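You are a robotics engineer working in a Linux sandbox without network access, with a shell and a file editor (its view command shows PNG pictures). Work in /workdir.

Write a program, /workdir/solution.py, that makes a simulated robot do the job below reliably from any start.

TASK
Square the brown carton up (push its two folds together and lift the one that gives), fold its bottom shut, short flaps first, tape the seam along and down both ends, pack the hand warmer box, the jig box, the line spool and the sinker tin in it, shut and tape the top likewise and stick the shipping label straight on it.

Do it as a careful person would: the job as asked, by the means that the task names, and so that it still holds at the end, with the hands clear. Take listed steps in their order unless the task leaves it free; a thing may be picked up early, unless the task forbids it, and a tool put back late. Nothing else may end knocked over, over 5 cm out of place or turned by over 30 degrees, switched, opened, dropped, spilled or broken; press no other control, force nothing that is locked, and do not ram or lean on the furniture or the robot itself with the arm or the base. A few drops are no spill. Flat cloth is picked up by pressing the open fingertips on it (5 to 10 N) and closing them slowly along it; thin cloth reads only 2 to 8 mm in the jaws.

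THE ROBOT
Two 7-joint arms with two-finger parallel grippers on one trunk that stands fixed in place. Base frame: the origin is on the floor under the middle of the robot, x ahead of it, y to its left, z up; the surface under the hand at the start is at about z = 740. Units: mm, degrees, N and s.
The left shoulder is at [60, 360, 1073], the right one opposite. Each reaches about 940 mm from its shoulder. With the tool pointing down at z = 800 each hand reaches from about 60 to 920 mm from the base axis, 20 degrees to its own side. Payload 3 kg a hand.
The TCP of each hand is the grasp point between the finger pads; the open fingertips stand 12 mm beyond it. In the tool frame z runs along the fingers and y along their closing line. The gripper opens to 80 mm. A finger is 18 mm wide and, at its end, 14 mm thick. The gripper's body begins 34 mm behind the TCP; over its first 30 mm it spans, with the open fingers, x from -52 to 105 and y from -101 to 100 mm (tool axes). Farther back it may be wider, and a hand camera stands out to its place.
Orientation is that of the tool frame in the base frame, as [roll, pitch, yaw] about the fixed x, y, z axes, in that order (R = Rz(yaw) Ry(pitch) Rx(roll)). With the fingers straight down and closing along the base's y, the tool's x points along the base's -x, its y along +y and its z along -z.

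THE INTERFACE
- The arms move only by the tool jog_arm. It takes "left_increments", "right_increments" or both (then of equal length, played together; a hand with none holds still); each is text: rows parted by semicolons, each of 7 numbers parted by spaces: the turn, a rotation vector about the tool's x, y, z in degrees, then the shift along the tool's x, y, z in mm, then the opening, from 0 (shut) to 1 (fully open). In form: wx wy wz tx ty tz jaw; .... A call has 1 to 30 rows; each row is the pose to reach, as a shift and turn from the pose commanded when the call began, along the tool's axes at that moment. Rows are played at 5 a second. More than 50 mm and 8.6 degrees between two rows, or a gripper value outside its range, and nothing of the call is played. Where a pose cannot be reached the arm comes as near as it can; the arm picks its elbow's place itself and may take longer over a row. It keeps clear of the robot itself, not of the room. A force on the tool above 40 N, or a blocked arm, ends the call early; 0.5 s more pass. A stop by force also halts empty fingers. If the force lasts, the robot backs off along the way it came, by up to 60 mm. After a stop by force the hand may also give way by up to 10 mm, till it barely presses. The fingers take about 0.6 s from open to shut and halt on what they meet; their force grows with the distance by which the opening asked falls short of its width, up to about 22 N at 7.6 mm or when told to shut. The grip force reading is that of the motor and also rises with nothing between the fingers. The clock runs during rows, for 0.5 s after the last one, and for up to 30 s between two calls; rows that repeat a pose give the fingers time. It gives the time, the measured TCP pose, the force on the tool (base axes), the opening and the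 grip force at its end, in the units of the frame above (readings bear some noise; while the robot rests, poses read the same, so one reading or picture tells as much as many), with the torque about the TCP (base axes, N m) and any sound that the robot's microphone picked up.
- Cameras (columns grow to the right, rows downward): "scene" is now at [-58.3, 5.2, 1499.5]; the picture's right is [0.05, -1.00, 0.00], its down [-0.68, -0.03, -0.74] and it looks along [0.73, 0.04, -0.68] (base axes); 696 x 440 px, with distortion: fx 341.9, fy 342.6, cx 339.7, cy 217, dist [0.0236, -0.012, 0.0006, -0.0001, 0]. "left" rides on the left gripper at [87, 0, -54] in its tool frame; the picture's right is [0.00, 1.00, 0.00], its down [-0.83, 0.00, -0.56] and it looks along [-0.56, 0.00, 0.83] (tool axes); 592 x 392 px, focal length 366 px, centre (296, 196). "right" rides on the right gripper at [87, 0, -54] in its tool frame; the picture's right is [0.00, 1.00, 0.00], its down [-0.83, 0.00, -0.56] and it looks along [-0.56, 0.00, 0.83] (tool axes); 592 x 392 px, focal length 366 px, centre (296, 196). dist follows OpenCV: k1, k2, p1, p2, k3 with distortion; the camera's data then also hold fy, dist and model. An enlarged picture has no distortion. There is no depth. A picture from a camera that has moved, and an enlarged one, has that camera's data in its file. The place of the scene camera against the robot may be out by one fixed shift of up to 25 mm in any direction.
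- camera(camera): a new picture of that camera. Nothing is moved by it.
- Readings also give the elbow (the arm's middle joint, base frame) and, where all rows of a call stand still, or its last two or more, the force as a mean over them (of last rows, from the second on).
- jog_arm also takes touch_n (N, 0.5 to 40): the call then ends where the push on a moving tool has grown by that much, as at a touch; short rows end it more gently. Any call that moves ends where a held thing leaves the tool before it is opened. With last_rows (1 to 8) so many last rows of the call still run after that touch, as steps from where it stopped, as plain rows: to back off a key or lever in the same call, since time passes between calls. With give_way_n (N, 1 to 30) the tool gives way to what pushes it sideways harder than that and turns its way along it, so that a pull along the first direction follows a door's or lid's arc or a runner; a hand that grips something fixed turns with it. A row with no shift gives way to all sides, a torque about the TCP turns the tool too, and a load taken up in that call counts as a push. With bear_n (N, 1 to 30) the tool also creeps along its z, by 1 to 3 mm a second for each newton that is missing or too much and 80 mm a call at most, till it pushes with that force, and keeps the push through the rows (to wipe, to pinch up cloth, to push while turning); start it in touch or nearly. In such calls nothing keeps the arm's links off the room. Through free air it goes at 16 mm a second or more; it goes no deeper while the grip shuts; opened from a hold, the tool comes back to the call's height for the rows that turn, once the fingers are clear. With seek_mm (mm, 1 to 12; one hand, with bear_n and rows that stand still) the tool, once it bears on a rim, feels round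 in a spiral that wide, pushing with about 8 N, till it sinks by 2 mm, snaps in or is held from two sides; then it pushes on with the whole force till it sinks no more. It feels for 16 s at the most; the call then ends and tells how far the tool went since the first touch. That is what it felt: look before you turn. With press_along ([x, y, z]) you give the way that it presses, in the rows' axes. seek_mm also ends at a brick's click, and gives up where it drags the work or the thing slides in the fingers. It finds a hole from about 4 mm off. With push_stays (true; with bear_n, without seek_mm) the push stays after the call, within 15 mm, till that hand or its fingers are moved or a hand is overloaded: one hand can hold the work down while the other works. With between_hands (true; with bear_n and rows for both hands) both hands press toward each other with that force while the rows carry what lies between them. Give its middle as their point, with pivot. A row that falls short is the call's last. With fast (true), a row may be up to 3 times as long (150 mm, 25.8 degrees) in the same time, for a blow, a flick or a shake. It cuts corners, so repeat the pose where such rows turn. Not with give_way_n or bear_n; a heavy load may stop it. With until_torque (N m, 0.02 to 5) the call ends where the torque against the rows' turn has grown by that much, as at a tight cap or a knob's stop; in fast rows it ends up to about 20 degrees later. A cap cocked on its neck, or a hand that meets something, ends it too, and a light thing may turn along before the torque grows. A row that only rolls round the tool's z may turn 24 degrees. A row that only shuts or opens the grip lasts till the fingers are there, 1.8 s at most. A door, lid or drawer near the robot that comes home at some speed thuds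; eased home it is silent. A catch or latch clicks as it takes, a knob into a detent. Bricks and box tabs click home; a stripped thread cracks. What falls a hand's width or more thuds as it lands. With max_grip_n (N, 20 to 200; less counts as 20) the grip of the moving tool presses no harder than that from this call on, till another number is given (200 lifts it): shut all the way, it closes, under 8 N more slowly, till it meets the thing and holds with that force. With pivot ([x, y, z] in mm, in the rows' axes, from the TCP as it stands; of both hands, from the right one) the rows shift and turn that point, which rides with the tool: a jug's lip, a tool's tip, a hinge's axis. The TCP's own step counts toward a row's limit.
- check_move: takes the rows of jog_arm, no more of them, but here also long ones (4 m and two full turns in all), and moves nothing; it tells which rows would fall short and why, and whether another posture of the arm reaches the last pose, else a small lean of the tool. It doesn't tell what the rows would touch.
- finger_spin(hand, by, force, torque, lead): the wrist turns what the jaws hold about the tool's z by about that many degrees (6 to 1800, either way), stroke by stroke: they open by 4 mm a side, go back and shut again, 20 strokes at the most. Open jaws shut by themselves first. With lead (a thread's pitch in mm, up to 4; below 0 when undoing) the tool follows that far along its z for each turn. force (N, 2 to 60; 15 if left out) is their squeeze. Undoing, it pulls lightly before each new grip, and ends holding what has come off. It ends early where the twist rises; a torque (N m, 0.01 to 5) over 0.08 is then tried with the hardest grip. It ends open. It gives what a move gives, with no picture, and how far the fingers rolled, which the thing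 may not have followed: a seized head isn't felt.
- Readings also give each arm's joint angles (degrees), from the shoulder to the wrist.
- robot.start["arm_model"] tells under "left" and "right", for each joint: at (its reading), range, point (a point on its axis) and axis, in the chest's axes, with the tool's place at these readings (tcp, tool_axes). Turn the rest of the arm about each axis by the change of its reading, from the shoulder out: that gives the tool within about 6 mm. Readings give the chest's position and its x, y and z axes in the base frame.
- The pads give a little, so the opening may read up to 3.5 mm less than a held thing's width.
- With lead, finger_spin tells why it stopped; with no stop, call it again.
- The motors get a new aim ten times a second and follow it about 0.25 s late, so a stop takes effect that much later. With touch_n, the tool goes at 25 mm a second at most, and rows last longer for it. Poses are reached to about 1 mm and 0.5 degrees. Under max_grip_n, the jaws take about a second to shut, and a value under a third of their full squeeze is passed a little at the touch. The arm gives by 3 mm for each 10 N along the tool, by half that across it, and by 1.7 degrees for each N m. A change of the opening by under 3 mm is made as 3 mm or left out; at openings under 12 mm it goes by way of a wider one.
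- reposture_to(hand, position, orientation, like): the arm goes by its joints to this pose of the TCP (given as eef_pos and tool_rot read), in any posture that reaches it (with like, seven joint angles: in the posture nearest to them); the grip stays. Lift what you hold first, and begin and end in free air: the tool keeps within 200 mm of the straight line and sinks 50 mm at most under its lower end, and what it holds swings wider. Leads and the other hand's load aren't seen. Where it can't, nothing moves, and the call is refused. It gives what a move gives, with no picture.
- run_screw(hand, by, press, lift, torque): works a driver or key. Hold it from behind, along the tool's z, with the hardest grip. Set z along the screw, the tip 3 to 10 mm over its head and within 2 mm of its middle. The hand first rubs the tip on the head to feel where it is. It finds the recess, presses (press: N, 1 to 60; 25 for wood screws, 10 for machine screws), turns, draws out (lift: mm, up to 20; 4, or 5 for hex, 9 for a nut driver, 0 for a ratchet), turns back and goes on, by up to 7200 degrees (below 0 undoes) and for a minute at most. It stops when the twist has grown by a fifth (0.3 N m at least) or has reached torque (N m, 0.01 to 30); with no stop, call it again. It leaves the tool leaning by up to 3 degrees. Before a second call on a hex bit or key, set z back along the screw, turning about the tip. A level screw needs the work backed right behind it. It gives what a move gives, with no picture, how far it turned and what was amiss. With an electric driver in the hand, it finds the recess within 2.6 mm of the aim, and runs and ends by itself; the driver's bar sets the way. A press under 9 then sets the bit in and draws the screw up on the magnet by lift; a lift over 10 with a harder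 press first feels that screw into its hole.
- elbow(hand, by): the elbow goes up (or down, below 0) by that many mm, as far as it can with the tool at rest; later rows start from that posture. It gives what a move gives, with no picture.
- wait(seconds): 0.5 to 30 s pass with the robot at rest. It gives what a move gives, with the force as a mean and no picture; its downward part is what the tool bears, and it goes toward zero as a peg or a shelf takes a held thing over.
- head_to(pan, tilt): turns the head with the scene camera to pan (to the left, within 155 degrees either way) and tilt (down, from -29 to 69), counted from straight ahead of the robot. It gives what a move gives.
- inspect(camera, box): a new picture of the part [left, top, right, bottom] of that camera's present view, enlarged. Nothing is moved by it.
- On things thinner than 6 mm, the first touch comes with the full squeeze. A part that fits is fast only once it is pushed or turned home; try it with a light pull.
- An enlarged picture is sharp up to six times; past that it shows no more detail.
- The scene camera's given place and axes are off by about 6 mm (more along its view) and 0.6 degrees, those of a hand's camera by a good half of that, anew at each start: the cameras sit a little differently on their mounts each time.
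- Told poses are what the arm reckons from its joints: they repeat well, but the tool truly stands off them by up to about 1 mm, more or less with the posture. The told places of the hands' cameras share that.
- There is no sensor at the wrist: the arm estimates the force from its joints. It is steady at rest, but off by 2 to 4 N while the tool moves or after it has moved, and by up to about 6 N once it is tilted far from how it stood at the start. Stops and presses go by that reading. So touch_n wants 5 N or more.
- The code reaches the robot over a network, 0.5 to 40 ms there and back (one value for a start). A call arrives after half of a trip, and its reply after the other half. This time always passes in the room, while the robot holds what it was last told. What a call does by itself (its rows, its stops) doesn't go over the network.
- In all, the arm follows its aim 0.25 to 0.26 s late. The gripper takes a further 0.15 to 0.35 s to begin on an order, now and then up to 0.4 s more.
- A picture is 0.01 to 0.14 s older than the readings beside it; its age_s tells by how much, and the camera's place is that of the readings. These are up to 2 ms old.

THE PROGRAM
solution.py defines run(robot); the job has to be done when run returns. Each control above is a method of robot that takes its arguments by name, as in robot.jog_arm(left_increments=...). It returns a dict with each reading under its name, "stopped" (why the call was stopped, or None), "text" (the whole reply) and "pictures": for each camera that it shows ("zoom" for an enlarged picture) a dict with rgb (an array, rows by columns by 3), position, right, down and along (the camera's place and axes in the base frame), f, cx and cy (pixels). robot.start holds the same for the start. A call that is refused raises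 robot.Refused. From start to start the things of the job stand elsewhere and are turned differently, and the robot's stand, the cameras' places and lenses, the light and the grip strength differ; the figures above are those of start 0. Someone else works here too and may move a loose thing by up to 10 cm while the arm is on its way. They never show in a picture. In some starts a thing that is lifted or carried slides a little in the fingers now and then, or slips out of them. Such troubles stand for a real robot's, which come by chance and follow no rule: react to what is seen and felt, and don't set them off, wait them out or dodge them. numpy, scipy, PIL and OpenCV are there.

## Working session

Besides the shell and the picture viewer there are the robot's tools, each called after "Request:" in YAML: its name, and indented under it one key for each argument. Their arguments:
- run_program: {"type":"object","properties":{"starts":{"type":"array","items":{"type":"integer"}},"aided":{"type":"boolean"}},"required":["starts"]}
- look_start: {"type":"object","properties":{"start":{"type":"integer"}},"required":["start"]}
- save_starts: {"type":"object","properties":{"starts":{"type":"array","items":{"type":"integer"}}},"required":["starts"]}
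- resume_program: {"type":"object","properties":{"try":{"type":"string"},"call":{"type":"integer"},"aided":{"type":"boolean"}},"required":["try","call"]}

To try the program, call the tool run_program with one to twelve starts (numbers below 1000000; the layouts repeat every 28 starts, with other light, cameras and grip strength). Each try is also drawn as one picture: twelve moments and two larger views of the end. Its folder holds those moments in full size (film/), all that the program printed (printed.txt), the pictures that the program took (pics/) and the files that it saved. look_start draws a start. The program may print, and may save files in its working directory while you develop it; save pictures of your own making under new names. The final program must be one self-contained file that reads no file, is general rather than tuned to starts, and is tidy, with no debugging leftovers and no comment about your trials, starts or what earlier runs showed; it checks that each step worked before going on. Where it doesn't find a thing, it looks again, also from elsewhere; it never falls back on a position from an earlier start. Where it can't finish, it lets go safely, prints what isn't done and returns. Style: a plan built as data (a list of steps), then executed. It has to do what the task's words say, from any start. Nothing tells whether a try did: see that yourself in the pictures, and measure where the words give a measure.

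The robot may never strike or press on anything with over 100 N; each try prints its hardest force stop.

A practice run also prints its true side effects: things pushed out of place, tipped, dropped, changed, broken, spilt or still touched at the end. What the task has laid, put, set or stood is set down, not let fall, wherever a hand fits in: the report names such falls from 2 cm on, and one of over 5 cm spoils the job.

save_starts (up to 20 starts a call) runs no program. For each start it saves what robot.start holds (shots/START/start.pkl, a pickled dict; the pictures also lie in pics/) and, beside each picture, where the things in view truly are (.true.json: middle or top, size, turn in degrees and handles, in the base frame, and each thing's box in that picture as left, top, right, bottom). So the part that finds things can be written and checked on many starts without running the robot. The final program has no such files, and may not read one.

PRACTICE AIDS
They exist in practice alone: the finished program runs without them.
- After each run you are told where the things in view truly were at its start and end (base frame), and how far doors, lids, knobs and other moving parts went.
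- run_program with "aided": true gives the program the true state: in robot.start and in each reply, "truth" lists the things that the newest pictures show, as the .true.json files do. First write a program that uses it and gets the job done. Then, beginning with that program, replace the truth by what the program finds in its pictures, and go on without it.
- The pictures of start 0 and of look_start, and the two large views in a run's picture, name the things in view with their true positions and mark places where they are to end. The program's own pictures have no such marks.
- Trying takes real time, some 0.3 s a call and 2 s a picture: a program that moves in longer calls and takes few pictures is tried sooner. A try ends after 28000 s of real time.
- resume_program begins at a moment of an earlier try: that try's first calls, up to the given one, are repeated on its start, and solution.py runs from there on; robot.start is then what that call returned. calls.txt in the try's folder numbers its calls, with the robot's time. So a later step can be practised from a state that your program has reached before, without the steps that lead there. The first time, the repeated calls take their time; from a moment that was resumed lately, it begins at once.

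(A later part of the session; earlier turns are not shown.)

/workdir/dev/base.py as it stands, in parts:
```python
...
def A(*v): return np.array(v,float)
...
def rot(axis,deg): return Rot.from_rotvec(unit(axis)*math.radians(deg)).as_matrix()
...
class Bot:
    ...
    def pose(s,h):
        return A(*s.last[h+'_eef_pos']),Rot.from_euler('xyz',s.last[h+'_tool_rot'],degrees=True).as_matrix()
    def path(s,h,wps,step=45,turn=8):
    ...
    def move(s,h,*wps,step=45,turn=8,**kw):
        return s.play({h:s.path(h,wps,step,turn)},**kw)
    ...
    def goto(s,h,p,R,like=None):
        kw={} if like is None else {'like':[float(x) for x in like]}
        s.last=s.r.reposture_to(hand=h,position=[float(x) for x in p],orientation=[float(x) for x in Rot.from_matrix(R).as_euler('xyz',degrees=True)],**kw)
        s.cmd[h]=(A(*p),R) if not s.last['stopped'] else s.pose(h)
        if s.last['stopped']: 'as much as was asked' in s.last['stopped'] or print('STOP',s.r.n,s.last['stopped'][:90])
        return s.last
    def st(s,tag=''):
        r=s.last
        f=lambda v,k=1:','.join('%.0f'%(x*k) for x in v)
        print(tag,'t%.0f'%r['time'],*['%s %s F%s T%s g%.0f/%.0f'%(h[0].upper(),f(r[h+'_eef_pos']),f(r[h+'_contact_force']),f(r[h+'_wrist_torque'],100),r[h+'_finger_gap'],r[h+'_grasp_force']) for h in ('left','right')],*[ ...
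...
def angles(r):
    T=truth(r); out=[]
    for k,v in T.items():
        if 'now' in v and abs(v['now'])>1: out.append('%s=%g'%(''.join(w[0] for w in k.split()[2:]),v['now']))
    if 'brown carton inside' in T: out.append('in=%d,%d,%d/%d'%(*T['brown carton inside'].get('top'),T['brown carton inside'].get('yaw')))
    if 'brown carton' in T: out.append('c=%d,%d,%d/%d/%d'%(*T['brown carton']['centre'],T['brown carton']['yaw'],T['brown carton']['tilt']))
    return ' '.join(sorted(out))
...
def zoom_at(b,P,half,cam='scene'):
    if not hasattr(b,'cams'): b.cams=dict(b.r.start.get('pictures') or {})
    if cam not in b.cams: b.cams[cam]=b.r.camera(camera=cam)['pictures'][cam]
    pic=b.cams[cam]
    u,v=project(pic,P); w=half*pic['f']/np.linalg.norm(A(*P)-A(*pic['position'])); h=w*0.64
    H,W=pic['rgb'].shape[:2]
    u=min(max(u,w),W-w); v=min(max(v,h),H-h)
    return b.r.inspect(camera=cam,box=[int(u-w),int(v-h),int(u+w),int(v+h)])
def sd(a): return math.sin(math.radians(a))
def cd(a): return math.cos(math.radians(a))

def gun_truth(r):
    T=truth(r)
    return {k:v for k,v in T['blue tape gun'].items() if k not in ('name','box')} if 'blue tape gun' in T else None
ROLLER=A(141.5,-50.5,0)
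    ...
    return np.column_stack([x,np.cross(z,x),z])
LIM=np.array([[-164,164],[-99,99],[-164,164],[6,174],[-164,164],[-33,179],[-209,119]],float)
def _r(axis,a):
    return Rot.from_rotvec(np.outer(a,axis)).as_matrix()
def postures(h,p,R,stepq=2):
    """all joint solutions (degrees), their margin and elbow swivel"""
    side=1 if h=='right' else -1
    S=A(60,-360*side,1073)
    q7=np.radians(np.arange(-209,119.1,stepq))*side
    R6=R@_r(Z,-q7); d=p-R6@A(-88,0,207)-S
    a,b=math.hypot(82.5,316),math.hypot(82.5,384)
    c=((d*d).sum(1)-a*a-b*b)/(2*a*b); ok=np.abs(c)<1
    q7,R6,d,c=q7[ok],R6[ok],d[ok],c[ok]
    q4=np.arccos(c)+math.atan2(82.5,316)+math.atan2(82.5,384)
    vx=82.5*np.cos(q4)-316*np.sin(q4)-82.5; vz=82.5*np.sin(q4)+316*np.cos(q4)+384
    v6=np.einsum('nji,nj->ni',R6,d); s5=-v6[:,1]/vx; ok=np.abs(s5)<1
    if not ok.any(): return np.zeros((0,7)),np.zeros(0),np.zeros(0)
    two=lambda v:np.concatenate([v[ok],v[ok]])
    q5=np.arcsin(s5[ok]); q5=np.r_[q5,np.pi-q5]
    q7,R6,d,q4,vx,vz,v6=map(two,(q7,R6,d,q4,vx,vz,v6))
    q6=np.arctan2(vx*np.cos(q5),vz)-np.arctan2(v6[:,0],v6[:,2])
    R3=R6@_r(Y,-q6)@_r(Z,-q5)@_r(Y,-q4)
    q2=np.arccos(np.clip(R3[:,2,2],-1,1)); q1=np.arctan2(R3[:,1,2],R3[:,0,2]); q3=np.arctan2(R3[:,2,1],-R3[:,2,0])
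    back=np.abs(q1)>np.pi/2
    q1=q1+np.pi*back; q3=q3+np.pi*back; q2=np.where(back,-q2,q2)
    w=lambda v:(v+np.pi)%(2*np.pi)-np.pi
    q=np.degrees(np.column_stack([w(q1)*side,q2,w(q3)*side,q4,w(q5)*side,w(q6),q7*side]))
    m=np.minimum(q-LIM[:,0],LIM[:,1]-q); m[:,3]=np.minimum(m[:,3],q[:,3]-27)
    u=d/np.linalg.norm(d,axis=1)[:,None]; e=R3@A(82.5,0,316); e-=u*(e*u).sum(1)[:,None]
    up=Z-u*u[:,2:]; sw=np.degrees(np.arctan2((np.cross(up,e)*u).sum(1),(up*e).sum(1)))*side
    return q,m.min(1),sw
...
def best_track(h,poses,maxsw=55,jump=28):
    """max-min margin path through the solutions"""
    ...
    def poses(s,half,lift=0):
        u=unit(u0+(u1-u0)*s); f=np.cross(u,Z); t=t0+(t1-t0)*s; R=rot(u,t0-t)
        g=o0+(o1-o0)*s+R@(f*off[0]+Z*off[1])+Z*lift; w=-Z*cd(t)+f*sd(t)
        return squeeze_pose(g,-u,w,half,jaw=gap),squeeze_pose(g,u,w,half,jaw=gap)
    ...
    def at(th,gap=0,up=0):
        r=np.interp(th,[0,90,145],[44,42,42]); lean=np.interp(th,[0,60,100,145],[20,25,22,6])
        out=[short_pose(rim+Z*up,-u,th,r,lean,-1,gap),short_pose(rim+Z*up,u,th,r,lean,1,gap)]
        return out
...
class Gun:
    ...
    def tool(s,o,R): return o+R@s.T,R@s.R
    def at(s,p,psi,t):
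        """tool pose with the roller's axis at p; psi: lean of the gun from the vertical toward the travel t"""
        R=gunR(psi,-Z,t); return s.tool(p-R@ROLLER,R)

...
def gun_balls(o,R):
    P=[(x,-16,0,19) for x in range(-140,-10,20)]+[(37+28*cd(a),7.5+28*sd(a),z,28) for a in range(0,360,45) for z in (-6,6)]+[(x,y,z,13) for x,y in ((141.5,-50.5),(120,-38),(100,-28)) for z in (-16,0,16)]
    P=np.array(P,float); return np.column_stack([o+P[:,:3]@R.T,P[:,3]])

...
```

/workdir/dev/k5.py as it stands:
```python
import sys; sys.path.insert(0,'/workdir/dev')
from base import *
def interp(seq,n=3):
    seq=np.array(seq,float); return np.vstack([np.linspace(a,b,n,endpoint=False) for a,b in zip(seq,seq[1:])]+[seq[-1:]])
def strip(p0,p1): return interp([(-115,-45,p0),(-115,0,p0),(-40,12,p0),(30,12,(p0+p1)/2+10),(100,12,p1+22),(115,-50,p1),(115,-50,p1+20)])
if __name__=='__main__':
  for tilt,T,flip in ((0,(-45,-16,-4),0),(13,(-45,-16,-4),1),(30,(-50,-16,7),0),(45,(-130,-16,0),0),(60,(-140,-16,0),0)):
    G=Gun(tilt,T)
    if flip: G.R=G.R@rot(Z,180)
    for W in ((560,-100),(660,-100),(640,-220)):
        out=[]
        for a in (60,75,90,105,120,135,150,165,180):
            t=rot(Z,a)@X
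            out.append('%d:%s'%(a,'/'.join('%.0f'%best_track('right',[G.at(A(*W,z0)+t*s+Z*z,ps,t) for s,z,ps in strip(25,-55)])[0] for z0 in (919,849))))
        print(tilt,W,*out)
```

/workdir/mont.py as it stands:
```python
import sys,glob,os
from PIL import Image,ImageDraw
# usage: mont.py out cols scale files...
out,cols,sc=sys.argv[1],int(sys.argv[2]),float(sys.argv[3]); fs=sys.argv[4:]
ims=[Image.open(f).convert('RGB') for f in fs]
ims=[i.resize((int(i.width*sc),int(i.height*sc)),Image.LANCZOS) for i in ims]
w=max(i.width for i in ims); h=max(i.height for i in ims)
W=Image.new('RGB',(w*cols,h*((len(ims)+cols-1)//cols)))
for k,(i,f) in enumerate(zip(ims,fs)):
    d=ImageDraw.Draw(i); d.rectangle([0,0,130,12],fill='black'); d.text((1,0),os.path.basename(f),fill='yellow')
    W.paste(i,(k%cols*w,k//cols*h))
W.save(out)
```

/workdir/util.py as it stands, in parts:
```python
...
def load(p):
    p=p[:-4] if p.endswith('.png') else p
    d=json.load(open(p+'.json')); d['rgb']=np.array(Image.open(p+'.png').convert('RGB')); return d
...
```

```bash
cd /workdir; cat > dev/k7.py <<'EOF'
import sys; sys.path.insert(0,'/workdir/dev')
from base import *
from k5 import interp,strip
G=Gun(32,(-48,-16,8))
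t=rot(Z,112)@X
m,qs=best_track('right',[G.at(A(640,-115,919)+t*s+Z*z,ps,t) for s,z,ps in strip(25,-55)]); print(m); print(qs[::2].round())
for p0,p1 in ((25,-55),(10,-55),(10,-70),(40,-55)):
  for W in ((560,-100),(560,-200),(660,-100),(660,-200),(660,0)):
    out=[]
    for a in (95,105,115,125,135):
        t=rot(Z,a)@X
        out.append('%d:%s'%(a,'/'.join('%.0f'%best_track('right',[G.at(A(*W,z0)+t*s+Z*z,ps,t) for s,z,ps in strip(p0,p1)])[0] for z0 in (919,849))))
    print(p0,p1,W,*out)
EOF
time python dev/k7.py; cut -c1-110 runs/037_start6/log.txt | sed -n 24,30p
```

```text
23.604213180454572
[[ -66.   35.   77.  120.   80.    5.  -95.   35.]
 [ -74.   45.   84.  128.   28.   -4.  -51.   45.]
 [ -76.   46.   80.  130.  -26.   -5.   -1.   45.]
 [ -72.   45.   76.  124.  -77.   -4.   51.   43.]
 [ -72.   39.   91.  125. -109.   16.   79.   41.]
 [ -63.   28.   98.  126. -108.   33.   79.   29.]
 [ -35.   22.   86.  122. -105.   53.   73.   23.]
 [   9.   19.   46.  118. -105.   61.   73.   14.]
 [   2.   27.   56.  118. -110.   69.   73.   23.]
 [ -23.   33.   78.  123. -115.   64.   77.   33.]]
25 -55 (560, -100) 95:14/9 105:18/13 115:22/18 125:16/12 135:14/6
25 -55 (560, -200) 95:18/13 105:21/17 115:16/12 125:13/6 135:14/5
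25 -55 (660, -100) 95:16/11 105:24/17 115:23/19 125:17/8 135:16/5
25 -55 (660, -200) 95:21/15 105:23/20 115:17/10 125:14/7 135:13/6
25 -55 (660, 0) 95:15/8 105:18/14 115:25/22 125:24/14 135:19/10
10 -55 (560, -100) 95:20/15 105:23/18 115:27/20 125:28/24 135:20/15
10 -55 (560, -200) 95:23/17 105:26/19 115:27/22 125:20/16 135:17/11
10 -55 (660, -100) 95:22/17 105:27/21 115:28/26 125:26/22 135:20/15
10 -55 (660, -200) 95:25/20 105:26/24 115:26/25 125:21/14 135:18/12
10 -55 (660, 0) 95:20/14 105:24/19 115:27/24 125:29/26 135:27/19
10 -70 (560, -100) 95:20/15 105:23/18 115:27/20 125:27/24 135:18/8
10 -70 (560, -200) 95:23/17 105:26/19 115:27/22 125:18/10 135:13/6
10 -70 (660, -100) 95:22/17 105:27/21 115:28/26 125:24/20 135:16/9
10 -70 (660, -200) 95:25/20 105:26/24 115:24/25 125:16/9 135:1/3
10 -70 (660, 0) 95:-99/-99 105:24/19 115:27/24 125:29/26 135:23/14
40 -55 (560, -100) 95:8/3 105:14/8 115:14/10 125:14/12 135:7/2
40 -55 (560, -200) 95:14/8 105:14/10 115:14/12 125:7/3 135:9/1
40 -55 (660, -100) 95:11/5 105:16/13 115:17/8 125:15/8 135:11/2
40 -55 (660, -200) 95:16/10 105:16/5 115:16/10 125:10/1 135:9/-2
40 -55 (660, 0) 95:9/2 105:13/8 115:18/11 125:20/11 135:13/6
24 reposture_to {'hand': 'left', 'position': [617.3966373621248, -63.00488799882669, 1021.0], 'orientation': [
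25 jog_arm {'left_increments': 6} | L 618,-64,944 F1,-0,4 T-9,4,10 g48/0 R 594,-302,1085 F1,1,0 T-9,20,11 g79/
26 jog_arm {'left_increments': 5} | L 618,-63,931 F-1,4,11 T-13,16,5 g47/0 R 594,-302,1085 F1,1,-0 T-5,21,11 g
27 inspect {'camera': 'scene', 'box': [320, 154, 458, 242]} |  | 5.02 times; it has an f, cx and cy of its own
28 jog_arm {'right_increments': 1} | L 618,-63,931 F-1,4,11 T-13,16,4 g47/0 R 595,-304,1085 F0,1,-0 T-3,10,9 g
29 reposture_to {'hand': 'right', 'position': [623.3736528051435, -490.29199362415204, 869.0], 'orientation': 
30 jog_arm {'right_increments': 4} | L 618,-64,931 F-1,4,11 T-13,12,11 g48/0 R 623,-490,789 F1,3,-0 T-13,0,-26
real	0m7.670s
user	0m7.309s
sys	0m0.434s
```

```bash
cd /workdir; cat > dev/k7.py <<'EOF'
import sys; sys.path.insert(0,'/workdir/dev')
import base
from base import *
from k5 import interp,strip
base.LIM[5,0]=0
G=Gun(32,(-48,-16,8))
for p0,p1 in ((25,-55),(10,-55),(0,-55),(-10,-55)):
  for W in ((560,-100),(560,-200),(660,-100),(660,-200),(600,0)):
    out=[]
    for a in (70,80,90,100,110,120,135):
        t=rot(Z,a)@X
        out.append('%d:%s'%(a,'/'.join('%.0f'%best_track('right',[G.at(A(*W,z0)+t*s+Z*z,ps,t) for s,z,ps in strip(p0,p1)])[0] for z0 in (919,849))))
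    print(p0,p1,W,*out)
t=rot(Z,100)@X
m,qs=best_track('right',[G.at(A(640,-115,919)+t*s+Z*z,ps,t) for s,z,ps in strip(10,-55)]); print(m); print(qs[::2].round())
EOF
time python dev/k7.py
```

```text
25 -55 (560, -100) 70:7/-1 80:7/6 90:12/8 100:13/11 110:9/8 120:6/3 135:11/6
25 -55 (560, -200) 70:9/4 80:12/8 90:12/11 100:9/7 110:7/0 120:9/6 135:7/5
25 -55 (660, -100) 70:-99/-99 80:10/6 90:13/9 100:12/11 110:9/7 120:9/7 135:12/5
25 -55 (660, -200) 70:10/6 80:12/8 90:12/12 100:9/7 110:9/6 120:9/7 135:13/6
25 -55 (600, 0) 70:-99/-99 80:-99/-99 90:8/5 100:12/9 110:12/12 120:9/7 135:11/6
10 -55 (560, -100) 70:8/8 80:14/10 90:18/13 100:20/16 110:15/15 120:8/11 135:9/5
10 -55 (560, -200) 70:13/8 80:16/14 90:20/16 100:15/15 110:4/10 120:10/1 135:11/7
10 -55 (660, -100) 70:-99/-99 80:15/11 90:20/15 100:19/19 110:14/13 120:7/8 135:12/4
10 -55 (660, -200) 70:14/10 80:18/14 90:20/18 100:15/14 110:6/10 120:6/6 135:13/10
10 -55 (600, 0) 70:-99/-99 80:-99/-99 90:14/11 100:19/14 110:19/18 120:14/14 135:11/3
0 -55 (560, -100) 70:12/8 80:18/13 90:22/17 100:25/20 110:20/21 120:15/15 135:7/6
0 -55 (560, -200) 70:13/10 80:17/14 90:24/20 100:20/20 110:15/15 120:4/11 135:12/9
0 -55 (660, -100) 70:-99/-99 80:20/15 90:24/19 100:24/22 110:19/19 120:13/13 135:12/7
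0 -55 (660, -200) 70:18/14 80:22/18 90:25/21 100:19/20 110:14/14 120:10/6 135:13/7
0 -55 (600, 0) 70:-99/-99 80:-99/-99 90:20/15 100:24/18 110:24/22 120:19/19 135:5/11
-10 -55 (560, -100) 70:21/12 80:22/16 90:24/20 100:28/23 110:26/23 120:20/21 135:12/13
-10 -55 (560, -200) 70:17/14 80:19/16 90:23/20 100:25/22 110:20/20 120:15/15 135:6/7
-10 -55 (660, -100) 70:-99/-99 80:24/20 90:28/23 100:30/26 110:23/24 120:18/18 135:10/10
-10 -55 (660, -200) 70:23/18 80:27/22 90:30/24 100:25/25 110:19/19 120:13/14 135:11/4
-10 -55 (600, 0) 70:-99/-99 80:-99/-99 90:24/20 100:28/22 110:30/26 120:24/25 135:16/15
18.772079265856696
[[ -83.   52.   87.  128. -125.   20.   87.   53.]
 [ -85.   51.   91.  129. -117.   21.   81.   53.]
 [ -85.   50.   94.  129. -114.   23.   81.   52.]
 [ -80.   51.   97.  130. -115.   29.   85.   53.]
 [ -68.   43.  101.  129. -111.   45.   83.   45.]
 [ -48.   34.   94.  122. -106.   59.   79.   37.]
 [ -21.   39.   82.  112. -108.   77.   71.   40.]
 [   4.   40.   61.  104. -109.   84.   67.   34.]
 [  10.   39.   54.  103. -107.   82.   69.   30.]
 [  -8.   36.   67.  111. -108.   74.   77.   34.]]
real	0m5.444s
user	0m5.542s
sys	0m0.088s
```

```bash
cd /workdir; sed -i 's/\[-33,179\]/[0,179]/' dev/base.py; cat > dev/d9.py <<'EOF'
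def run(robot):
    b=Bot(robot); top=A(637,-112.5,919); t=rot(Z,114.5)@X; f=np.cross(t,Z)
    b.jaw['left']=0.6
    G=Gun(32,(-48,-16,8))
    p,R=G.tool(A(749,-461,769),rot(Z,6))
    m,qs=best_track('right',[(p+Z*100,R),(p,R)]); print(m)
    b.move('right',(None,None,0.6)); b.goto('right',p+Z*100,R,like=qs[0][:7]); b.move('right',(p+Z*20,),step=20); b.move('right',(p,),step=5); b.st('at gun')
    b.move('right',(None,None,0),(None,),(None,),(None,),(None,)); b.st('shut')
    b.move('right',(p+Z*60,),step=15); b.move('right',(p+Z*280,))
    p,R=b.pose('right'); r=zoom_at(b,p+X*60,200); print(gun_truth(r)['centre'],(p-R@G.R.T@G.T).round()); b.r.camera(camera='right')
    at=lambda s,z,ps:G.at(top+t*s+Z*z,ps,t)
    def show(tag,pic=False):
        p,R=b.pose('right'); Rg=R@G.R.T; ro=p-Rg@G.T+Rg@ROLLER-top; F=A(*b.last['right_contact_force']); FL=A(*b.last['left_contact_force'])
        snd=[l[7:] for l in b.last['text'].split('\n') if 'hear' in l]
        print(tag,'ro %.1f %.1f F %.1f %.1f T%.2f L %.0f %.0f'%(ro@t,ro[2],F@t,F[2],A(*b.last['right_wrist_torque'])@f,FL@t,FL[2]),*snd,*((angles(zoom_at(b,top,170)),np.round(b.last['right_joint angles'])) if pic else ()))
    b.move('left',(b.cmd['left'][0]-Z*3,))
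    P0=5
    seq=[(-150,20,P0),(-130,-45,P0),(-115,-45,P0),(-115,0,P0),(-100,12,P0),(-50,12,P0),(0,12,-5),(40,12,-15),(70,12,-25),(100,12,-35),(115,0,-45),(115,-50,-55),(115,-50,-35)]
    m,qs=best_track('right',[at(*s) for s in seq]); print(m,qs[0].round())
    b.goto('right',*at(*seq[0]),like=qs[0][:7])
    b.move('right',at(-130,-45,P0),step=20); show('near',True)
    for s in (-120,-116,-112,-109):
        b.move('right',at(s,-45,P0),step=3); show(s)
    for z in (-30,-15,0):
        b.move('right',at(-109,z,P0),step=5); show(z,z==0)
    for a in (30,60,90):
        b.move('right',at(-103.5-6*cd(a),9*sd(a),P0),step=3); show('arc')
    for s in (-85,-65,-50):
        b.move('right',at(s,9,P0),step=6); show(s,s==-50)
    b.move('left',(b.cmd['left'][0]+Z*30,),step=8); show('left off',True)
    b.move('left',(A(560,330,1100),))
    for s,ps in ((0,-5),(40,-15),(70,-25),(100,-35)):
        b.move('right',at(s,7,ps),step=8,turn=3); show(s,s==100)
    for a,ps in ((60,-38),(30,-42),(0,-45)):
        b.move('right',at(103.5+11*cd(a),10*sd(a),ps),step=3,turn=2); show('arc',a==0)
    for z,ps in ((-25,-50),(-50,-55)):
        b.move('right',at(114,z,ps),step=5,turn=2); show(z,z==-50)
    for ps in (-45,-40,-35,-30):
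        b.move('right',at(115,-50,ps),turn=2); show(ps)
    b.move('right',at(150,-50,-30),step=5); show('off',True)
    b.move('right',at(170,80,-30),step=15); show('up',True)
EOF
cat dev/base.py dev/d9.py > solution.py
```

```text
(no output)
```

Request:
resume_program:
  try: "037_start6"
  call: 67
  aided: true

```text
start 6: the program ran to its end; ended at 236 s after 52 calls; force stops 0; side effects: parcel gun is still touched; picture: runs/038_start6/film.png
truly, at the start (base frame, mm): hand warmer box middle [706.0, 147.0, 757.0], turned -56.0 degrees; brown carton inside top [655.0, -125.0, 818.0], turned -90.0 degrees; jig box middle [605.0, 282.0, 753.0], turned 141.0 degrees; line spool middle [577.0, 178.0, 752.0], turned -171.0 degrees; sinker tin middle [710.0, 272.0, 754.0], turned -8.0 degrees; shipping label middle [851.0, 89.0, 815.0], turned -100.0 degrees; brown carton back bottom flap middle [611.0, -275.0, 751.0], turned to 0.0 degrees (shut 90.0, open 0.0); brown carton front bottom flap middle [611.0, -125.0, 742.0], turned to 0.0 degrees (shut 90.0, open 0.0); brown carton left bottom flap middle [615.0, -100.0, 748.0], turned to 0.0 degrees (shut 90.0, open 0.0); brown carton back wall middle [700.0, -275.0, 751.0], turned to 178.0 degrees (shut 90.0, open 0.0); brown carton left wall middle [700.0, -100.0, 748.0], turned to 2.0 degrees (shut 90.0, open 0.0); brown carton back top flap middle [789.0, -275.0, 751.0], turned to 0.0 degrees (shut 90.0, open 0.0); brown carton left top flap middle [785.0, -100.0, 748.0], turned to 0.0 degrees (shut 90.0, open 0.0); brown carton front top flap middle [789.0, -125.0, 742.0], turned to 0.0 degrees (shut 90.0, open 0.0); blue tape gun middle [749.0, -461.0, 769.0], turned 6.0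 degrees
truly, at the end (base frame, mm): brown carton middle [572.0, -180.0, 866.0], turned -58.0 degrees; hand warmer box middle [706.0, 171.0, 757.0], turned -57.0 degrees; jig box middle [605.0, 282.0, 753.0], turned 141.0 degrees; line spool middle [577.0, 178.0, 752.0], turned -171.0 degrees; sinker tin middle [710.0, 272.0, 754.0], turned -8.0 degrees; shipping label middle [851.0, 90.0, 815.0], turned -101.0 degrees; blue tape gun middle [545.0, 60.0, 1146.0], turned -94.0 degrees; brown carton left bottom flap middle [603.0, -85.0, 915.0], turned to 87.3 degrees (shut 90.0, open 0.0); brown carton back bottom flap middle [676.0, -113.0, 940.0], turned to 52.6 degrees (shut 90.0, open 0.0); brown carton left wall middle [582.0, -53.0, 866.0], turned to 90.1 degrees (shut 90.0, open 0.0); brown carton front bottom flap middle [598.0, -164.0, 940.0], turned to 53.0 degrees (shut 90.0, open 0.0); brown carton back wall middle [701.0, -97.0, 866.0], turned to 89.9 degrees (shut 90.0, open 0.0); brown carton right bottom flap middle [671.0, -192.0, 915.0], turned to 87.7 degrees (shut 90.0, open 0.0); brown carton left top flap middle [582.0, -53.0, 782.0], turned to 1.0 degrees (shut 90.0, open 0.0)
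truly, parts that move: brown carton back bottom flap turns from 90 (shut) to 0 (open) degrees: 0 at the start, 0 to 90.3 on the way, 52.6 at the end; brown carton front bottom flap turns from 90 (shut) to 0 (open) degrees: 0 at the start, 0 to 90.3 on the way, 53 at the end; brown carton left bottom flap turns from 90 (shut) to 0 (open) degrees: 0 at the start, 0 to 142.1 on the way, 87.3 at the end; brown carton back wall turns from 90 (shut) to 0 (open) degrees: 178 at the start, 89.9 to 178 on the way, 89.9 at the end; brown carton left wall turns from 90 (shut) to 0 (open) degrees: 2 at the start, 2 to 90.1 on the way, 90.1 at the end; brown carton back top flap turns from 90 (shut) to 0 (open) degrees: 0 at the start, -0.2 to 1.3 on the way, 0.4 at the end; brown carton left top flap turns from 90 (shut) to 0 (open) degrees: 0 at the start, 0 to 1.1 on the way, 1 at the end; brown carton front top flap turns from 90 (shut) to 0 (open) degrees: 0 at the start, 0 to 1.3 on the way, 1.2 at the end
48.]
11.461650064580088 [-78.  51.  86. 120. -83.  12.  35.  52.]
near ro -130.5 -45.2 F 1.8 -3.7 T-0.04 L 2 17 bbf=90.3 btf=1.3 bw=91.4 c=567,-143,866/-65/90 fbf=90.3 lbf=90 ltf=1.1 lw=88.6 rbf=90 rw=88.6 [ -71.   48.   75.  118. -106.    5.   60.]
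-120 ro -119.9 -44.7 F 2.1 -4.2 T-0.06 L 3 17
-116 ro -116.5 -44.6 F 2.3 -3.8 T-0.11 L 3 17
-112 ro -113.7 -44.7 F -0.3 -4.1 T-0.17 L 3 17
-109 ro -112.9 -45.9 F -1.9 -4.6 T-0.69 L 4 18
-30 ro -112.8 -30.7 F -1.1 -4.6 T-0.70 L 4 18
-15 ro -112.6 -15.8 F -2.9 -4.4 T-0.59 L 4 18
0 ro -111.4 -0.3 F -1.5 -3.8 T-0.54 L 4 18 bbf=90.3 btf=1.3 bw=91.4 c=567,-143,866/-65/90 fbf=90.3 lbf=90 lw=88.6 rbf=90 rw=88.6 [-74.  42.  80. 121. -93.   5.  52.]
arc ro -107.1 5.3 F 0.9 -5.2 T-0.02 L 4 17
arc ro -106.4 7.9 F 1.4 -5.1 T0.01 L 3 18
arc ro -103.4 9.1 F 1.4 -5.0 T0.04 L 3 17
-85 ro -82.7 11.7 F 1.0 4.2 T0.18 L 2 17
-65 ro -62.4 11.8 F 1.8 4.5 T0.22 L 2 16
-50 ro -48.2 11.8 F 0.9 2.8 T0.06 L 3 17 bbf=90.3 btf=1.2 bw=91.4 c=567,-143,866/-65/90 fbf=90.3 lbf=90 lw=88.6 rbf=90 rw=88.6 [ -73.   38.   84.  123. -100.    7.   66.]
left off ro -47.5 11.7 F 1.4 4.5 T0.10 L 0 1 bbf=67.5 bw=91.3 c=566,-143,866/-65/90 fbf=90.3 lbf=90 lw=88.7 rbf=90 rw=88.7 [-73.  37.  84. 123. -99.   6.  65.]
0 ro 0.7 11.0 F 1.1 9.6 T0.10 L 1 -2
40 ro 38.3 10.2 F 1.3 8.9 T-0.37 L 0 -2
70 ro 66.9 10.1 F 0.9 4.9 T-0.56 L 0 -1
100 ro 96.0 9.8 F 2.4 3.2 T-0.72 L -0 -0 bbf=53.2 bw=90.9 c=566,-142,867/-65/90 fbf=90.3 ftf=1.3 lbf=90 lw=89.1 rbf=90 rw=89.1 [ -33.   14.   82.  123. -103.   47.   73.]
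arc ro 109.0 8.4 F 2.2 -4.2 T0.16 L -0 0
arc ro 113.6 4.1 F 2.9 -5.1 T0.17 L 1 0
arc ro 114.6 -0.4 F 3.0 -4.5 T0.02 L 1 0 bbf=53.1 bw=89.9 c=569,-147,866/-65/90 fbf=53.3 ftf=1.2 lbf=87.3 lw=90.1 rbf=87.9 [ -14.   22.   72.  121. -107.   63.   70.]
-25 ro 114.5 -26.0 F 2.8 -4.5 T0.10 L -0 1
-50 ro 114.3 -50.3 F 2.2 -4.7 T0.18 L 1 0 bbf=53.1 bw=89.9 c=569,-147,866/-65/90 fbf=53.3 ftf=1.2 lbf=87.3 lw=90.1 rbf=87.8 [   2.   33.   61.  119. -116.   77.   69.]
-45 ro 114.7 -50.2 F 2.7 -4.5 T0.17 L 1 0
-40 ro 115.1 -50.6 F 3.0 -5.6 T0.08 L 1 -0
-35 ro 114.4 -50.4 F 1.7 -4.3 T0.14 L 1 -0
-30 ro 114.7 -50.1 F 3.1 -4.5 T0.02 L 2 -1
off ro 149.2 -50.3 F 0.3 -4.2 T0.21 L 2 0 bbf=52.6 bw=89.9 c=572,-180,866/-58/90 fbf=53 in=637,-139,911/-58 lbf=87.3 lw=90.1 rbf=87.7 [ -20.   25.   73.  123. -110.   54.   82.]
up ro 169.8 80.2 F 1.9 -5.0 T0.01 L 2 -1 bbf=52.6 bw=89.9 c=572,-180,866/-58/90 fbf=53 in=637,-139,911/-58 lbf=87.3 lw=90.1 rbf=87.7 [-36.  16.  92. 116. -91.  50.  66.]
```

```bash
cd /workdir; head -4 runs/038_start6/printed.txt | cut -c1-200; python mont.py /tmp/m.png 4 0.56 $(ls runs/038_start6/pics/*zoom.png | tail -10) $(ls runs/038_start6/pics/*right.png | tail -1)
```

```text
21.976
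at gun t177 L 618,-64,931 F-1,4,12 T-17,19,9 g48/0 R 703,-482,777 F0,3,1 T-23,9,-21 g48/0
shut t179 L 618,-64,931 F-0,4,11 T-15,19,9 g48/0 R 703,-482,777 F-2,3,-0 T-6,-63,3 g22/41
[749.0, -460.0, 1048.0] [ 749. -461. 1048.]
```

View /tmp/m.png

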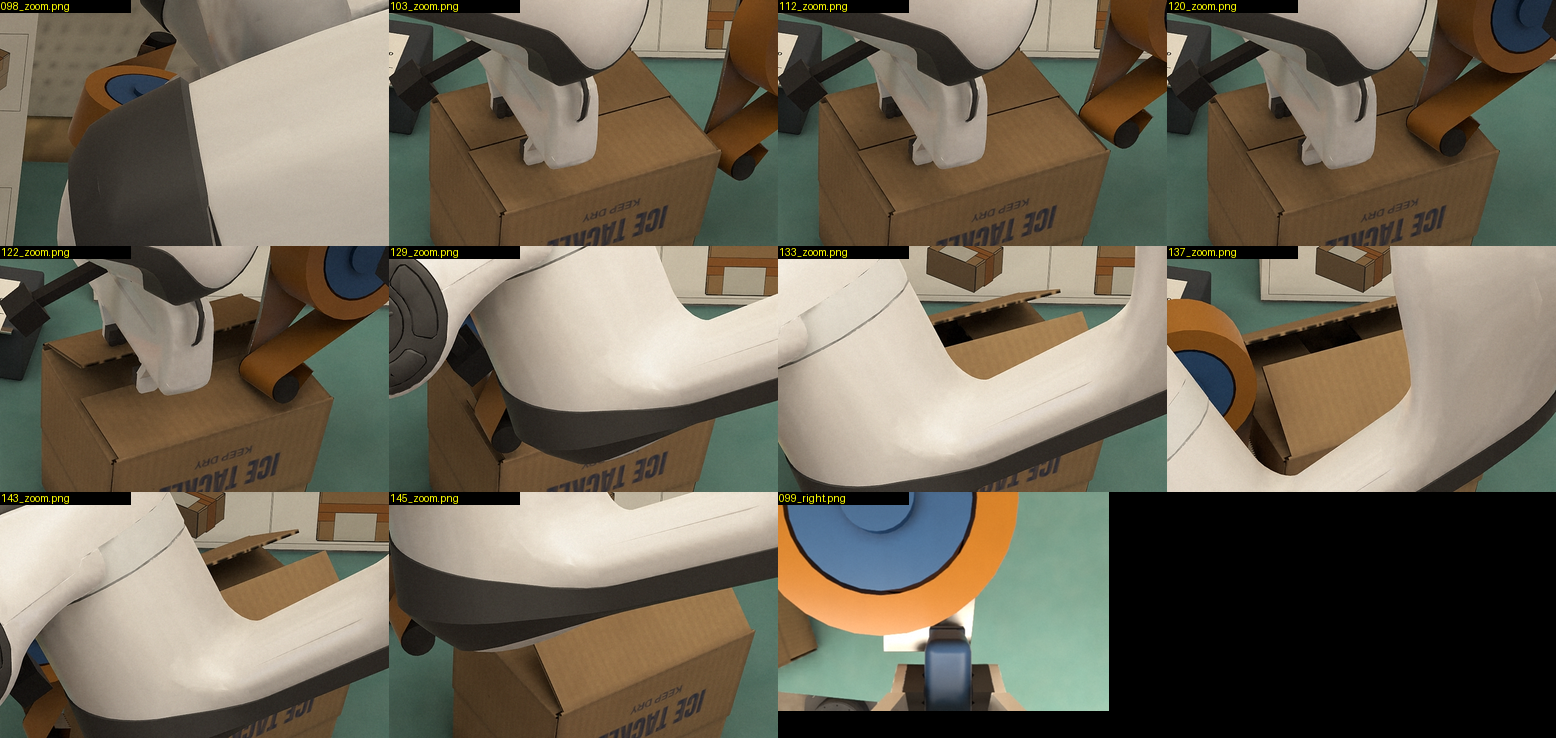

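```bash
cd /workdir; cut -c1-250 runs/038_start6/log.txt | sed -n 4,14p | sed 's/L 6[^R]*R/R/'; python - <<'EOF'
import json,glob
for f in sorted(glob.glob('/workdir/runs/038_start6/pics/*.json'))[-14:]: print(f[-14:],list(json.load(open(f)).keys())[:12]); break
EOF
cat > dev/d10.py <<'EOF'
def run(robot):
    b=Bot(robot); top=A(637,-112.5,919); t=rot(Z,114.5)@X; f=np.cross(t,Z)
    b.jaw['left']=0.6; b.jaw['right']=0
    G=Gun(32,(-48,-16,8))
    def chk(tag):
        r=b.r.camera(camera='right'); p,R=b.pose('right'); g=gun_truth(r); Rg=R@G.R.T
        print(tag,(Rg.T@(A(*g['centre'])-p)+G.T).round(1),(Rg.T@(A(*g['handles'][0])-p)+G.T).round(1),g['tilt'] if 'tilt' in g else '',np.round(b.last['right_joint angles']))
    chk('lifted')
    at=lambda s,z,ps:G.at(top+t*s+Z*z,ps,t)
    b.goto('right',*at(-150,20,5),like=[-78,51,86,120,-83,12,35]); chk('there')
    b.r.wait(seconds=10); chk('later')
    b.move('right',at(-130,-45,5),step=20); chk('down')
EOF
cat dev/base.py dev/d10.py > solution.py
```

```text
4 jog_arm {'right_increments': 4} | R 703,-482,777 F0,3,1 T-23,9,-21 g48/0 | 
5 jog_arm {'right_increments': 5} | R 703,-482,777 F-2,3,-0 T-6,-63,3 g22/41 | 
6 jog_arm {'right_increments': 4} | R 703,-482,837 F1,3,-5 T-37,30,-28 g22/42 | 
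7 jog_arm {'right_increments': 5} | R 703,-482,1056 F1,3,-6 T-23,26,-26 g22/41 | 
8 camera {'camera': 'scene'} |  | taken
9 inspect {'camera': 'scene', 'box': [463, 96, 583, 173]} |  | 5.75 times; it has an f, cx and cy of its own
10 camera {'camera': 'right'} |  | taken
11 jog_arm {'left_increments': 1} | R 703,-482,1057 F1,2,-6 T-17,26,-25 g22/42 | 
12 reposture_to {'hand': 'right', 'position': [713.0258500556694, -298.61487045643844, 1124.7720221635916], 'orientation': [170.62514325814615, 57.65276441250269, -163.44029419622365], 'like': [-78.11947007869121, 50.970103750024855, 85.5563166649837
13 jog_arm {'right_increments': 4} | R 705,-281,1060 F2,3,-4 T-8,8,-8 g22/41 | 
14 inspect {'camera': 'scene', 'box': [330, 161, 447, 236]} |  | 5.89 times; it has an f, cx and cy of its own
/088_zoom.json ['position', 'right', 'down', 'along', 'f', 'cx', 'cy', 'age_s']
```

Request:
resume_program:
  try: "038_start6"
  call: 74
  aided: true

```text
start 6: the program ran to its end; ended at 200 s after 7 calls; force stops 0; side effects: parcel back bottom is still touched; parcel front bottom is still touched; parcel gun is still touched; picture: runs/039_start6/film.png
truly, at the start (base frame, mm): hand warmer box middle [706.0, 147.0, 757.0], turned -56.0 degrees; brown carton inside top [655.0, -125.0, 818.0], turned -90.0 degrees; jig box middle [605.0, 282.0, 753.0], turned 141.0 degrees; line spool middle [577.0, 178.0, 752.0], turned -171.0 degrees; sinker tin middle [710.0, 272.0, 754.0], turned -8.0 degrees; shipping label middle [851.0, 89.0, 815.0], turned -100.0 degrees; brown carton back bottom flap middle [611.0, -275.0, 751.0], turned to 0.0 degrees (shut 90.0, open 0.0); brown carton front bottom flap middle [611.0, -125.0, 742.0], turned to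 0.0 degrees (shut 90.0, open 0.0); brown carton left bottom flap middle [615.0, -100.0, 748.0], turned to 0.0 degrees (shut 90.0, open 0.0); brown carton back wall middle [700.0, -275.0, 751.0], turned to 178.0 degrees (shut 90.0, open 0.0); brown carton left wall middle [700.0, -100.0, 748.0], turned to 2.0 degrees (shut 90.0, open 0.0); brown carton back top flap middle [789.0, -275.0, 751.0], turned to 0.0 degrees (shut 90.0, open 0.0); brown carton left top flap middle [785.0, -100.0, 748.0], turned to 0.0 degrees (shut 90.0, open 0.0); brown carton front top flap middle [789.0, -125.0, 742.0], turned to 0.0 degrees (shut 90.0, open 0.0); blue tape gun middle [749.0, -461.0, 769.0], turned 6.0 degrees
truly, at the end (base frame, mm): brown carton middle [525.0, -124.0, 866.0], turned -85.0 degrees; hand warmer box middle [706.0, 171.0, 757.0], turned -57.0 degrees; brown carton inside top [602.0, -117.0, 910.0], turned -85.0 degrees; jig box middle [605.0, 282.0, 753.0], turned 141.0 degrees; line spool middle [577.0, 178.0, 752.0], turned -171.0 degrees; sinker tin middle [710.0, 272.0, 754.0], turned -8.0 degrees; shipping label middle [851.0, 90.0, 815.0], turned -101.0 degrees; brown carton left bottom flap middle [598.0, -51.0, 912.0], turned to 90.0 degrees (shut 90.0, open 0.0); brown carton back bottom flap middle [640.0, -108.0, 917.0], turned to 88.6 degrees (shut 90.0, open 0.0); blue tape gun middle [719.0, -288.0, 1012.0], turned 107.0 degrees; brown carton front bottom flap middle [563.0, -121.0, 917.0], turned to 90.3 degrees (shut 90.0, open 0.0); brown carton left wall middle [593.0, -13.0, 866.0], turned to 92.4 degrees (shut 90.0, open 0.0); brown carton right bottom flap middle [605.0, -178.0, 913.0], turned to 90.0 degrees (shut 90.0, open 0.0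); brown carton left top flap middle [592.0, -13.0, 781.0], turned to 0.5 degrees (shut 90.0, open 0.0); brown carton right wall middle [610.0, -216.0, 866.0], turned to 92.4 degrees (shut 90.0, open 0.0); brown carton front top flap middle [526.0, -124.0, 778.0], turned to 3.1 degrees (shut 90.0, open 0.0)
truly, parts that move: brown carton back bottom flap turns from 90 (shut) to 0 (open) degrees: 0 at the start, 0 to 90.3 on the way, 88.6 at the end; brown carton front bottom flap turns from 90 (shut) to 0 (open) degrees: 0 at the start, 0 to 90.3 on the way, 90.3 at the end; brown carton left bottom flap turns from 90 (shut) to 0 (open) degrees: 0 at the start, 0 to 90 on the way, 90 at the end; brown carton back wall turns from 90 (shut) to 0 (open) degrees: 178 at the start, 91.4 to 178 on the way, 91.4 at the end; brown carton left wall turns from 90 (shut) to 0 (open) degrees: 2 at the start, 2 to 92.4 on the way, 92.4 at the end; brown carton back top flap turns from 90 (shut) to 0 (open) degrees: 0 at the start, 0 to 0 on the way, 0 at the end; brown carton left top flap turns from 90 (shut) to 0 (open) degrees: 0 at the start, 0 to 1.1 on the way, 0.5 at the end; brown carton front top flap turns from 90 (shut) to 0 (open) degrees: 0 at the start, 0 to 3.2 on the way, 3.1 at the end
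lifted [ 0.5  1.5 -0.4] [-92.8 -15.8  -0.7] 0 [ 59.  31. -77. 116.  66.  41. 119.]
there [-0.9  1.6 -1.6] [-94.7 -16.3  -0.1] 91 [-78.  49.  84. 120. -80.  10.  34.]
later [-0.9  1.6 -1.6] [-94.7 -16.3  -0.1] 91 [-78.  49.  84. 120. -80.  10.  34.]
down [-1.3  1.5 -1.4] [-95.1 -16.4   0.1] 91 [ -71.   47.   74.  118. -106.    4.   59.]
```

```bash
cd /workdir; python - <<'EOF'
s=open('dev/base.py').read()
s=s.replace("[0,179]","[-33,179]")
s=s.replace("m=np.minimum(q-LIM[:,0],LIM[:,1]-q); m[:,3]=np.minimum(m[:,3],q[:,3]-27)","m=np.minimum(q-LIM[:,0],LIM[:,1]-q); m[:,3]=np.minimum(m[:,3],q[:,3]-27); m[:,5]=np.minimum(m[:,5],q[:,5]*1.3+12)")
s+='''

def rod(a,b,r):
    n=int(np.linalg.norm(A(*b)-A(*a))/(0.9*r))+2; return np.column_stack([np.linspace(a,b,n),np.full(n,r)])
LINKS=[rod((0,0,60),(0,0,316),65),np.vstack([rod((0,-50,0),(0,50,0),62),rod((-82.5,0,60),(-82.5,0,270),56)]),np.vstack([rod((0,0,-110),(0,0,0),62),rod((0,-40,0),(0,40,0),52)]),
       np.vstack([rod((0,0,0),(-88,0,0),52),rod((-88,0,-35),(-88,0,60),48)])]
def hand_balls(jaw):
    j=40*jaw+7
    return np.vstack([rod((0,-80,-55),(0,80,-55),23),rod((0,-75,-85),(0,75,-85),26),rod((30,0,-70),(88,0,-64),19),rod((-36,0,-58),(-36,0,-70),18),rod((0,j,-30),(0,j,3),10),rod((0,-j,-30),(0,-j,3),10)])
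def chain(h,q):
    side=1 if h=='right' else -1
    q=np.radians(np.atleast_2d(q)[:,:7])*A(side,1,side,1,side,1,side)
    S=np.tile(A(60,-360*side,1073),(len(q),1))
    R3=_r(Z,q[:,0])@_r(Y,q[:,1])@_r(Z,q[:,2]); E=S+R3@A(82.5,0,316)
    R4=R3@_r(Y,q[:,3]); W=E+R4@A(-82.5,0,384)
    R5=R4@_r(Z,q[:,4]); R6=R5@_r(Y,q[:,5])
    return [(S,R3),(E,R4),(W,R5),(W,R6),(W+R6@A(-88,0,207),R6@_r(Z,q[:,6]))]
def body(h,q,jaw,load=None):
    parts=LINKS+[hand_balls(jaw) if load is None else np.vstack([hand_balls(jaw),load])]
    P=np.concatenate([p[:,None]+np.einsum('nij,kj->nki',R,b[:,:3]) for (p,R),b in zip(chain(h,q),parts)],1)
    return P,np.concatenate([b[:,3] for b in parts])
def clearance(P,r,boxes,other=None):
    d=(P[...,2]-740-r).min(-1)
    for o,R,half in boxes:
        d=np.minimum(d,(np.linalg.norm(np.maximum(np.abs((P-o)@R)-half,0),axis=-1)-r).min(-1))
    if other is not None:
        Q,s=other; D=np.sqrt(np.maximum((P*P).sum(-1)[...,None]+(Q*Q).sum(-1)-2*P@Q.T,0))
        d=np.minimum(d,(D-r[:,None]-s).min((-1,-2))-30)
    return d
TRUNK=(A(-60,0,1000),np.eye(3),A(170,170,620))
def travel(b,h,*poses,boxes=(),load=None,need=25):
    m,qs=best_track(h,[p[:2] for p in poses]); q1=qs[0][:7]; q0=A(*b.last[h+'_joint angles'])
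    g='left' if h=='right' else 'right'; Q,s=body(g,b.last[g+'_joint angles'],b.jaw[g]); other=(Q[0],s)
    def score(*via):
        way=[q0,*via,q1]; q=np.vstack([np.linspace(a,c,int(np.abs(c-a).max()/4)+2) for a,c in zip(way,way[1:])])
        P,r=body(h,q,b.jaw[h],load); d=clearance(P,r,boxes,other); d=np.minimum(d,clearance(P[:,-60:],r[-60:],[TRUNK]))
        ends=min(d[0],d[-1],need+3)-3
        return min(d.min()-ends,0)*30-np.linalg.norm(np.diff(P[:,-1],axis=0),axis=1).sum()/10-np.abs(np.diff(q,axis=0)).max(1).sum(),d.min(),ends
    best=(score(),()); rng=np.random.default_rng(0)
    for k in range(120):
        if best[0][1]>=best[0][2] and (k==0 or k>30): break
        v=np.clip((best[1][0] if best[1] and k%2 else (q0+q1)/2)+rng.normal(0,18,7),LIM[:,0]+10,LIM[:,1]-10); sc=score(v)
        if sc[0]>best[0][0]: best=(sc,(v,))
    print('travel',h[0],round(m),'gap %.0f/%.0f'%best[0][1:],len(best[1]),q1.round())
    way=[q0,*best[1],q1]
    for a,c in zip(way,way[1:]):
        for q in np.linspace(a,c,int(np.abs(c-a).max()/70)+2)[1:]:
            p,R=chain(h,q)[-1]; b.goto(h,p[0],R[0],like=q)
    b.cmd[h]=poses[0][:2] if not b.last['stopped'] else b.cmd[h]
'''
open('dev/base.py','w').write(s)
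s=open('dev/d9.py').read()
s=s.replace("m,qs=best_track('right',[(p+Z*100,R),(p,R)]); print(m)\n","boxes=[(top-Z*90,rot(Z,114.5),A(104,79,90)),(A(876,85,778),rot(Z,-100),A(60,60,38))]\n")
s=s.replace("b.goto('right',p+Z*100,R,like=qs[0][:7])","travel(b,'right',(p+Z*100,R),(p,R),(p+Z*100,R),(p+Z*250,R),boxes=boxes)")
s=s.replace("m,qs=best_track('right',[at(*s) for s in seq]); print(m,qs[0].round())\n    b.goto('right',*at(*seq[0]),like=qs[0][:7])","load=gun_balls(-G.R.T@G.T,G.R.T); travel(b,'right',*[at(*s) for s in seq],boxes=boxes,load=load); b.r.camera(camera='right')")
s=s.replace("(-150,20,P0)","(-170,40,P0)")
open('dev/d9.py','w').write(s)
EOF
cat dev/base.py dev/d9.py > solution.py
```

```text
(no output)
```

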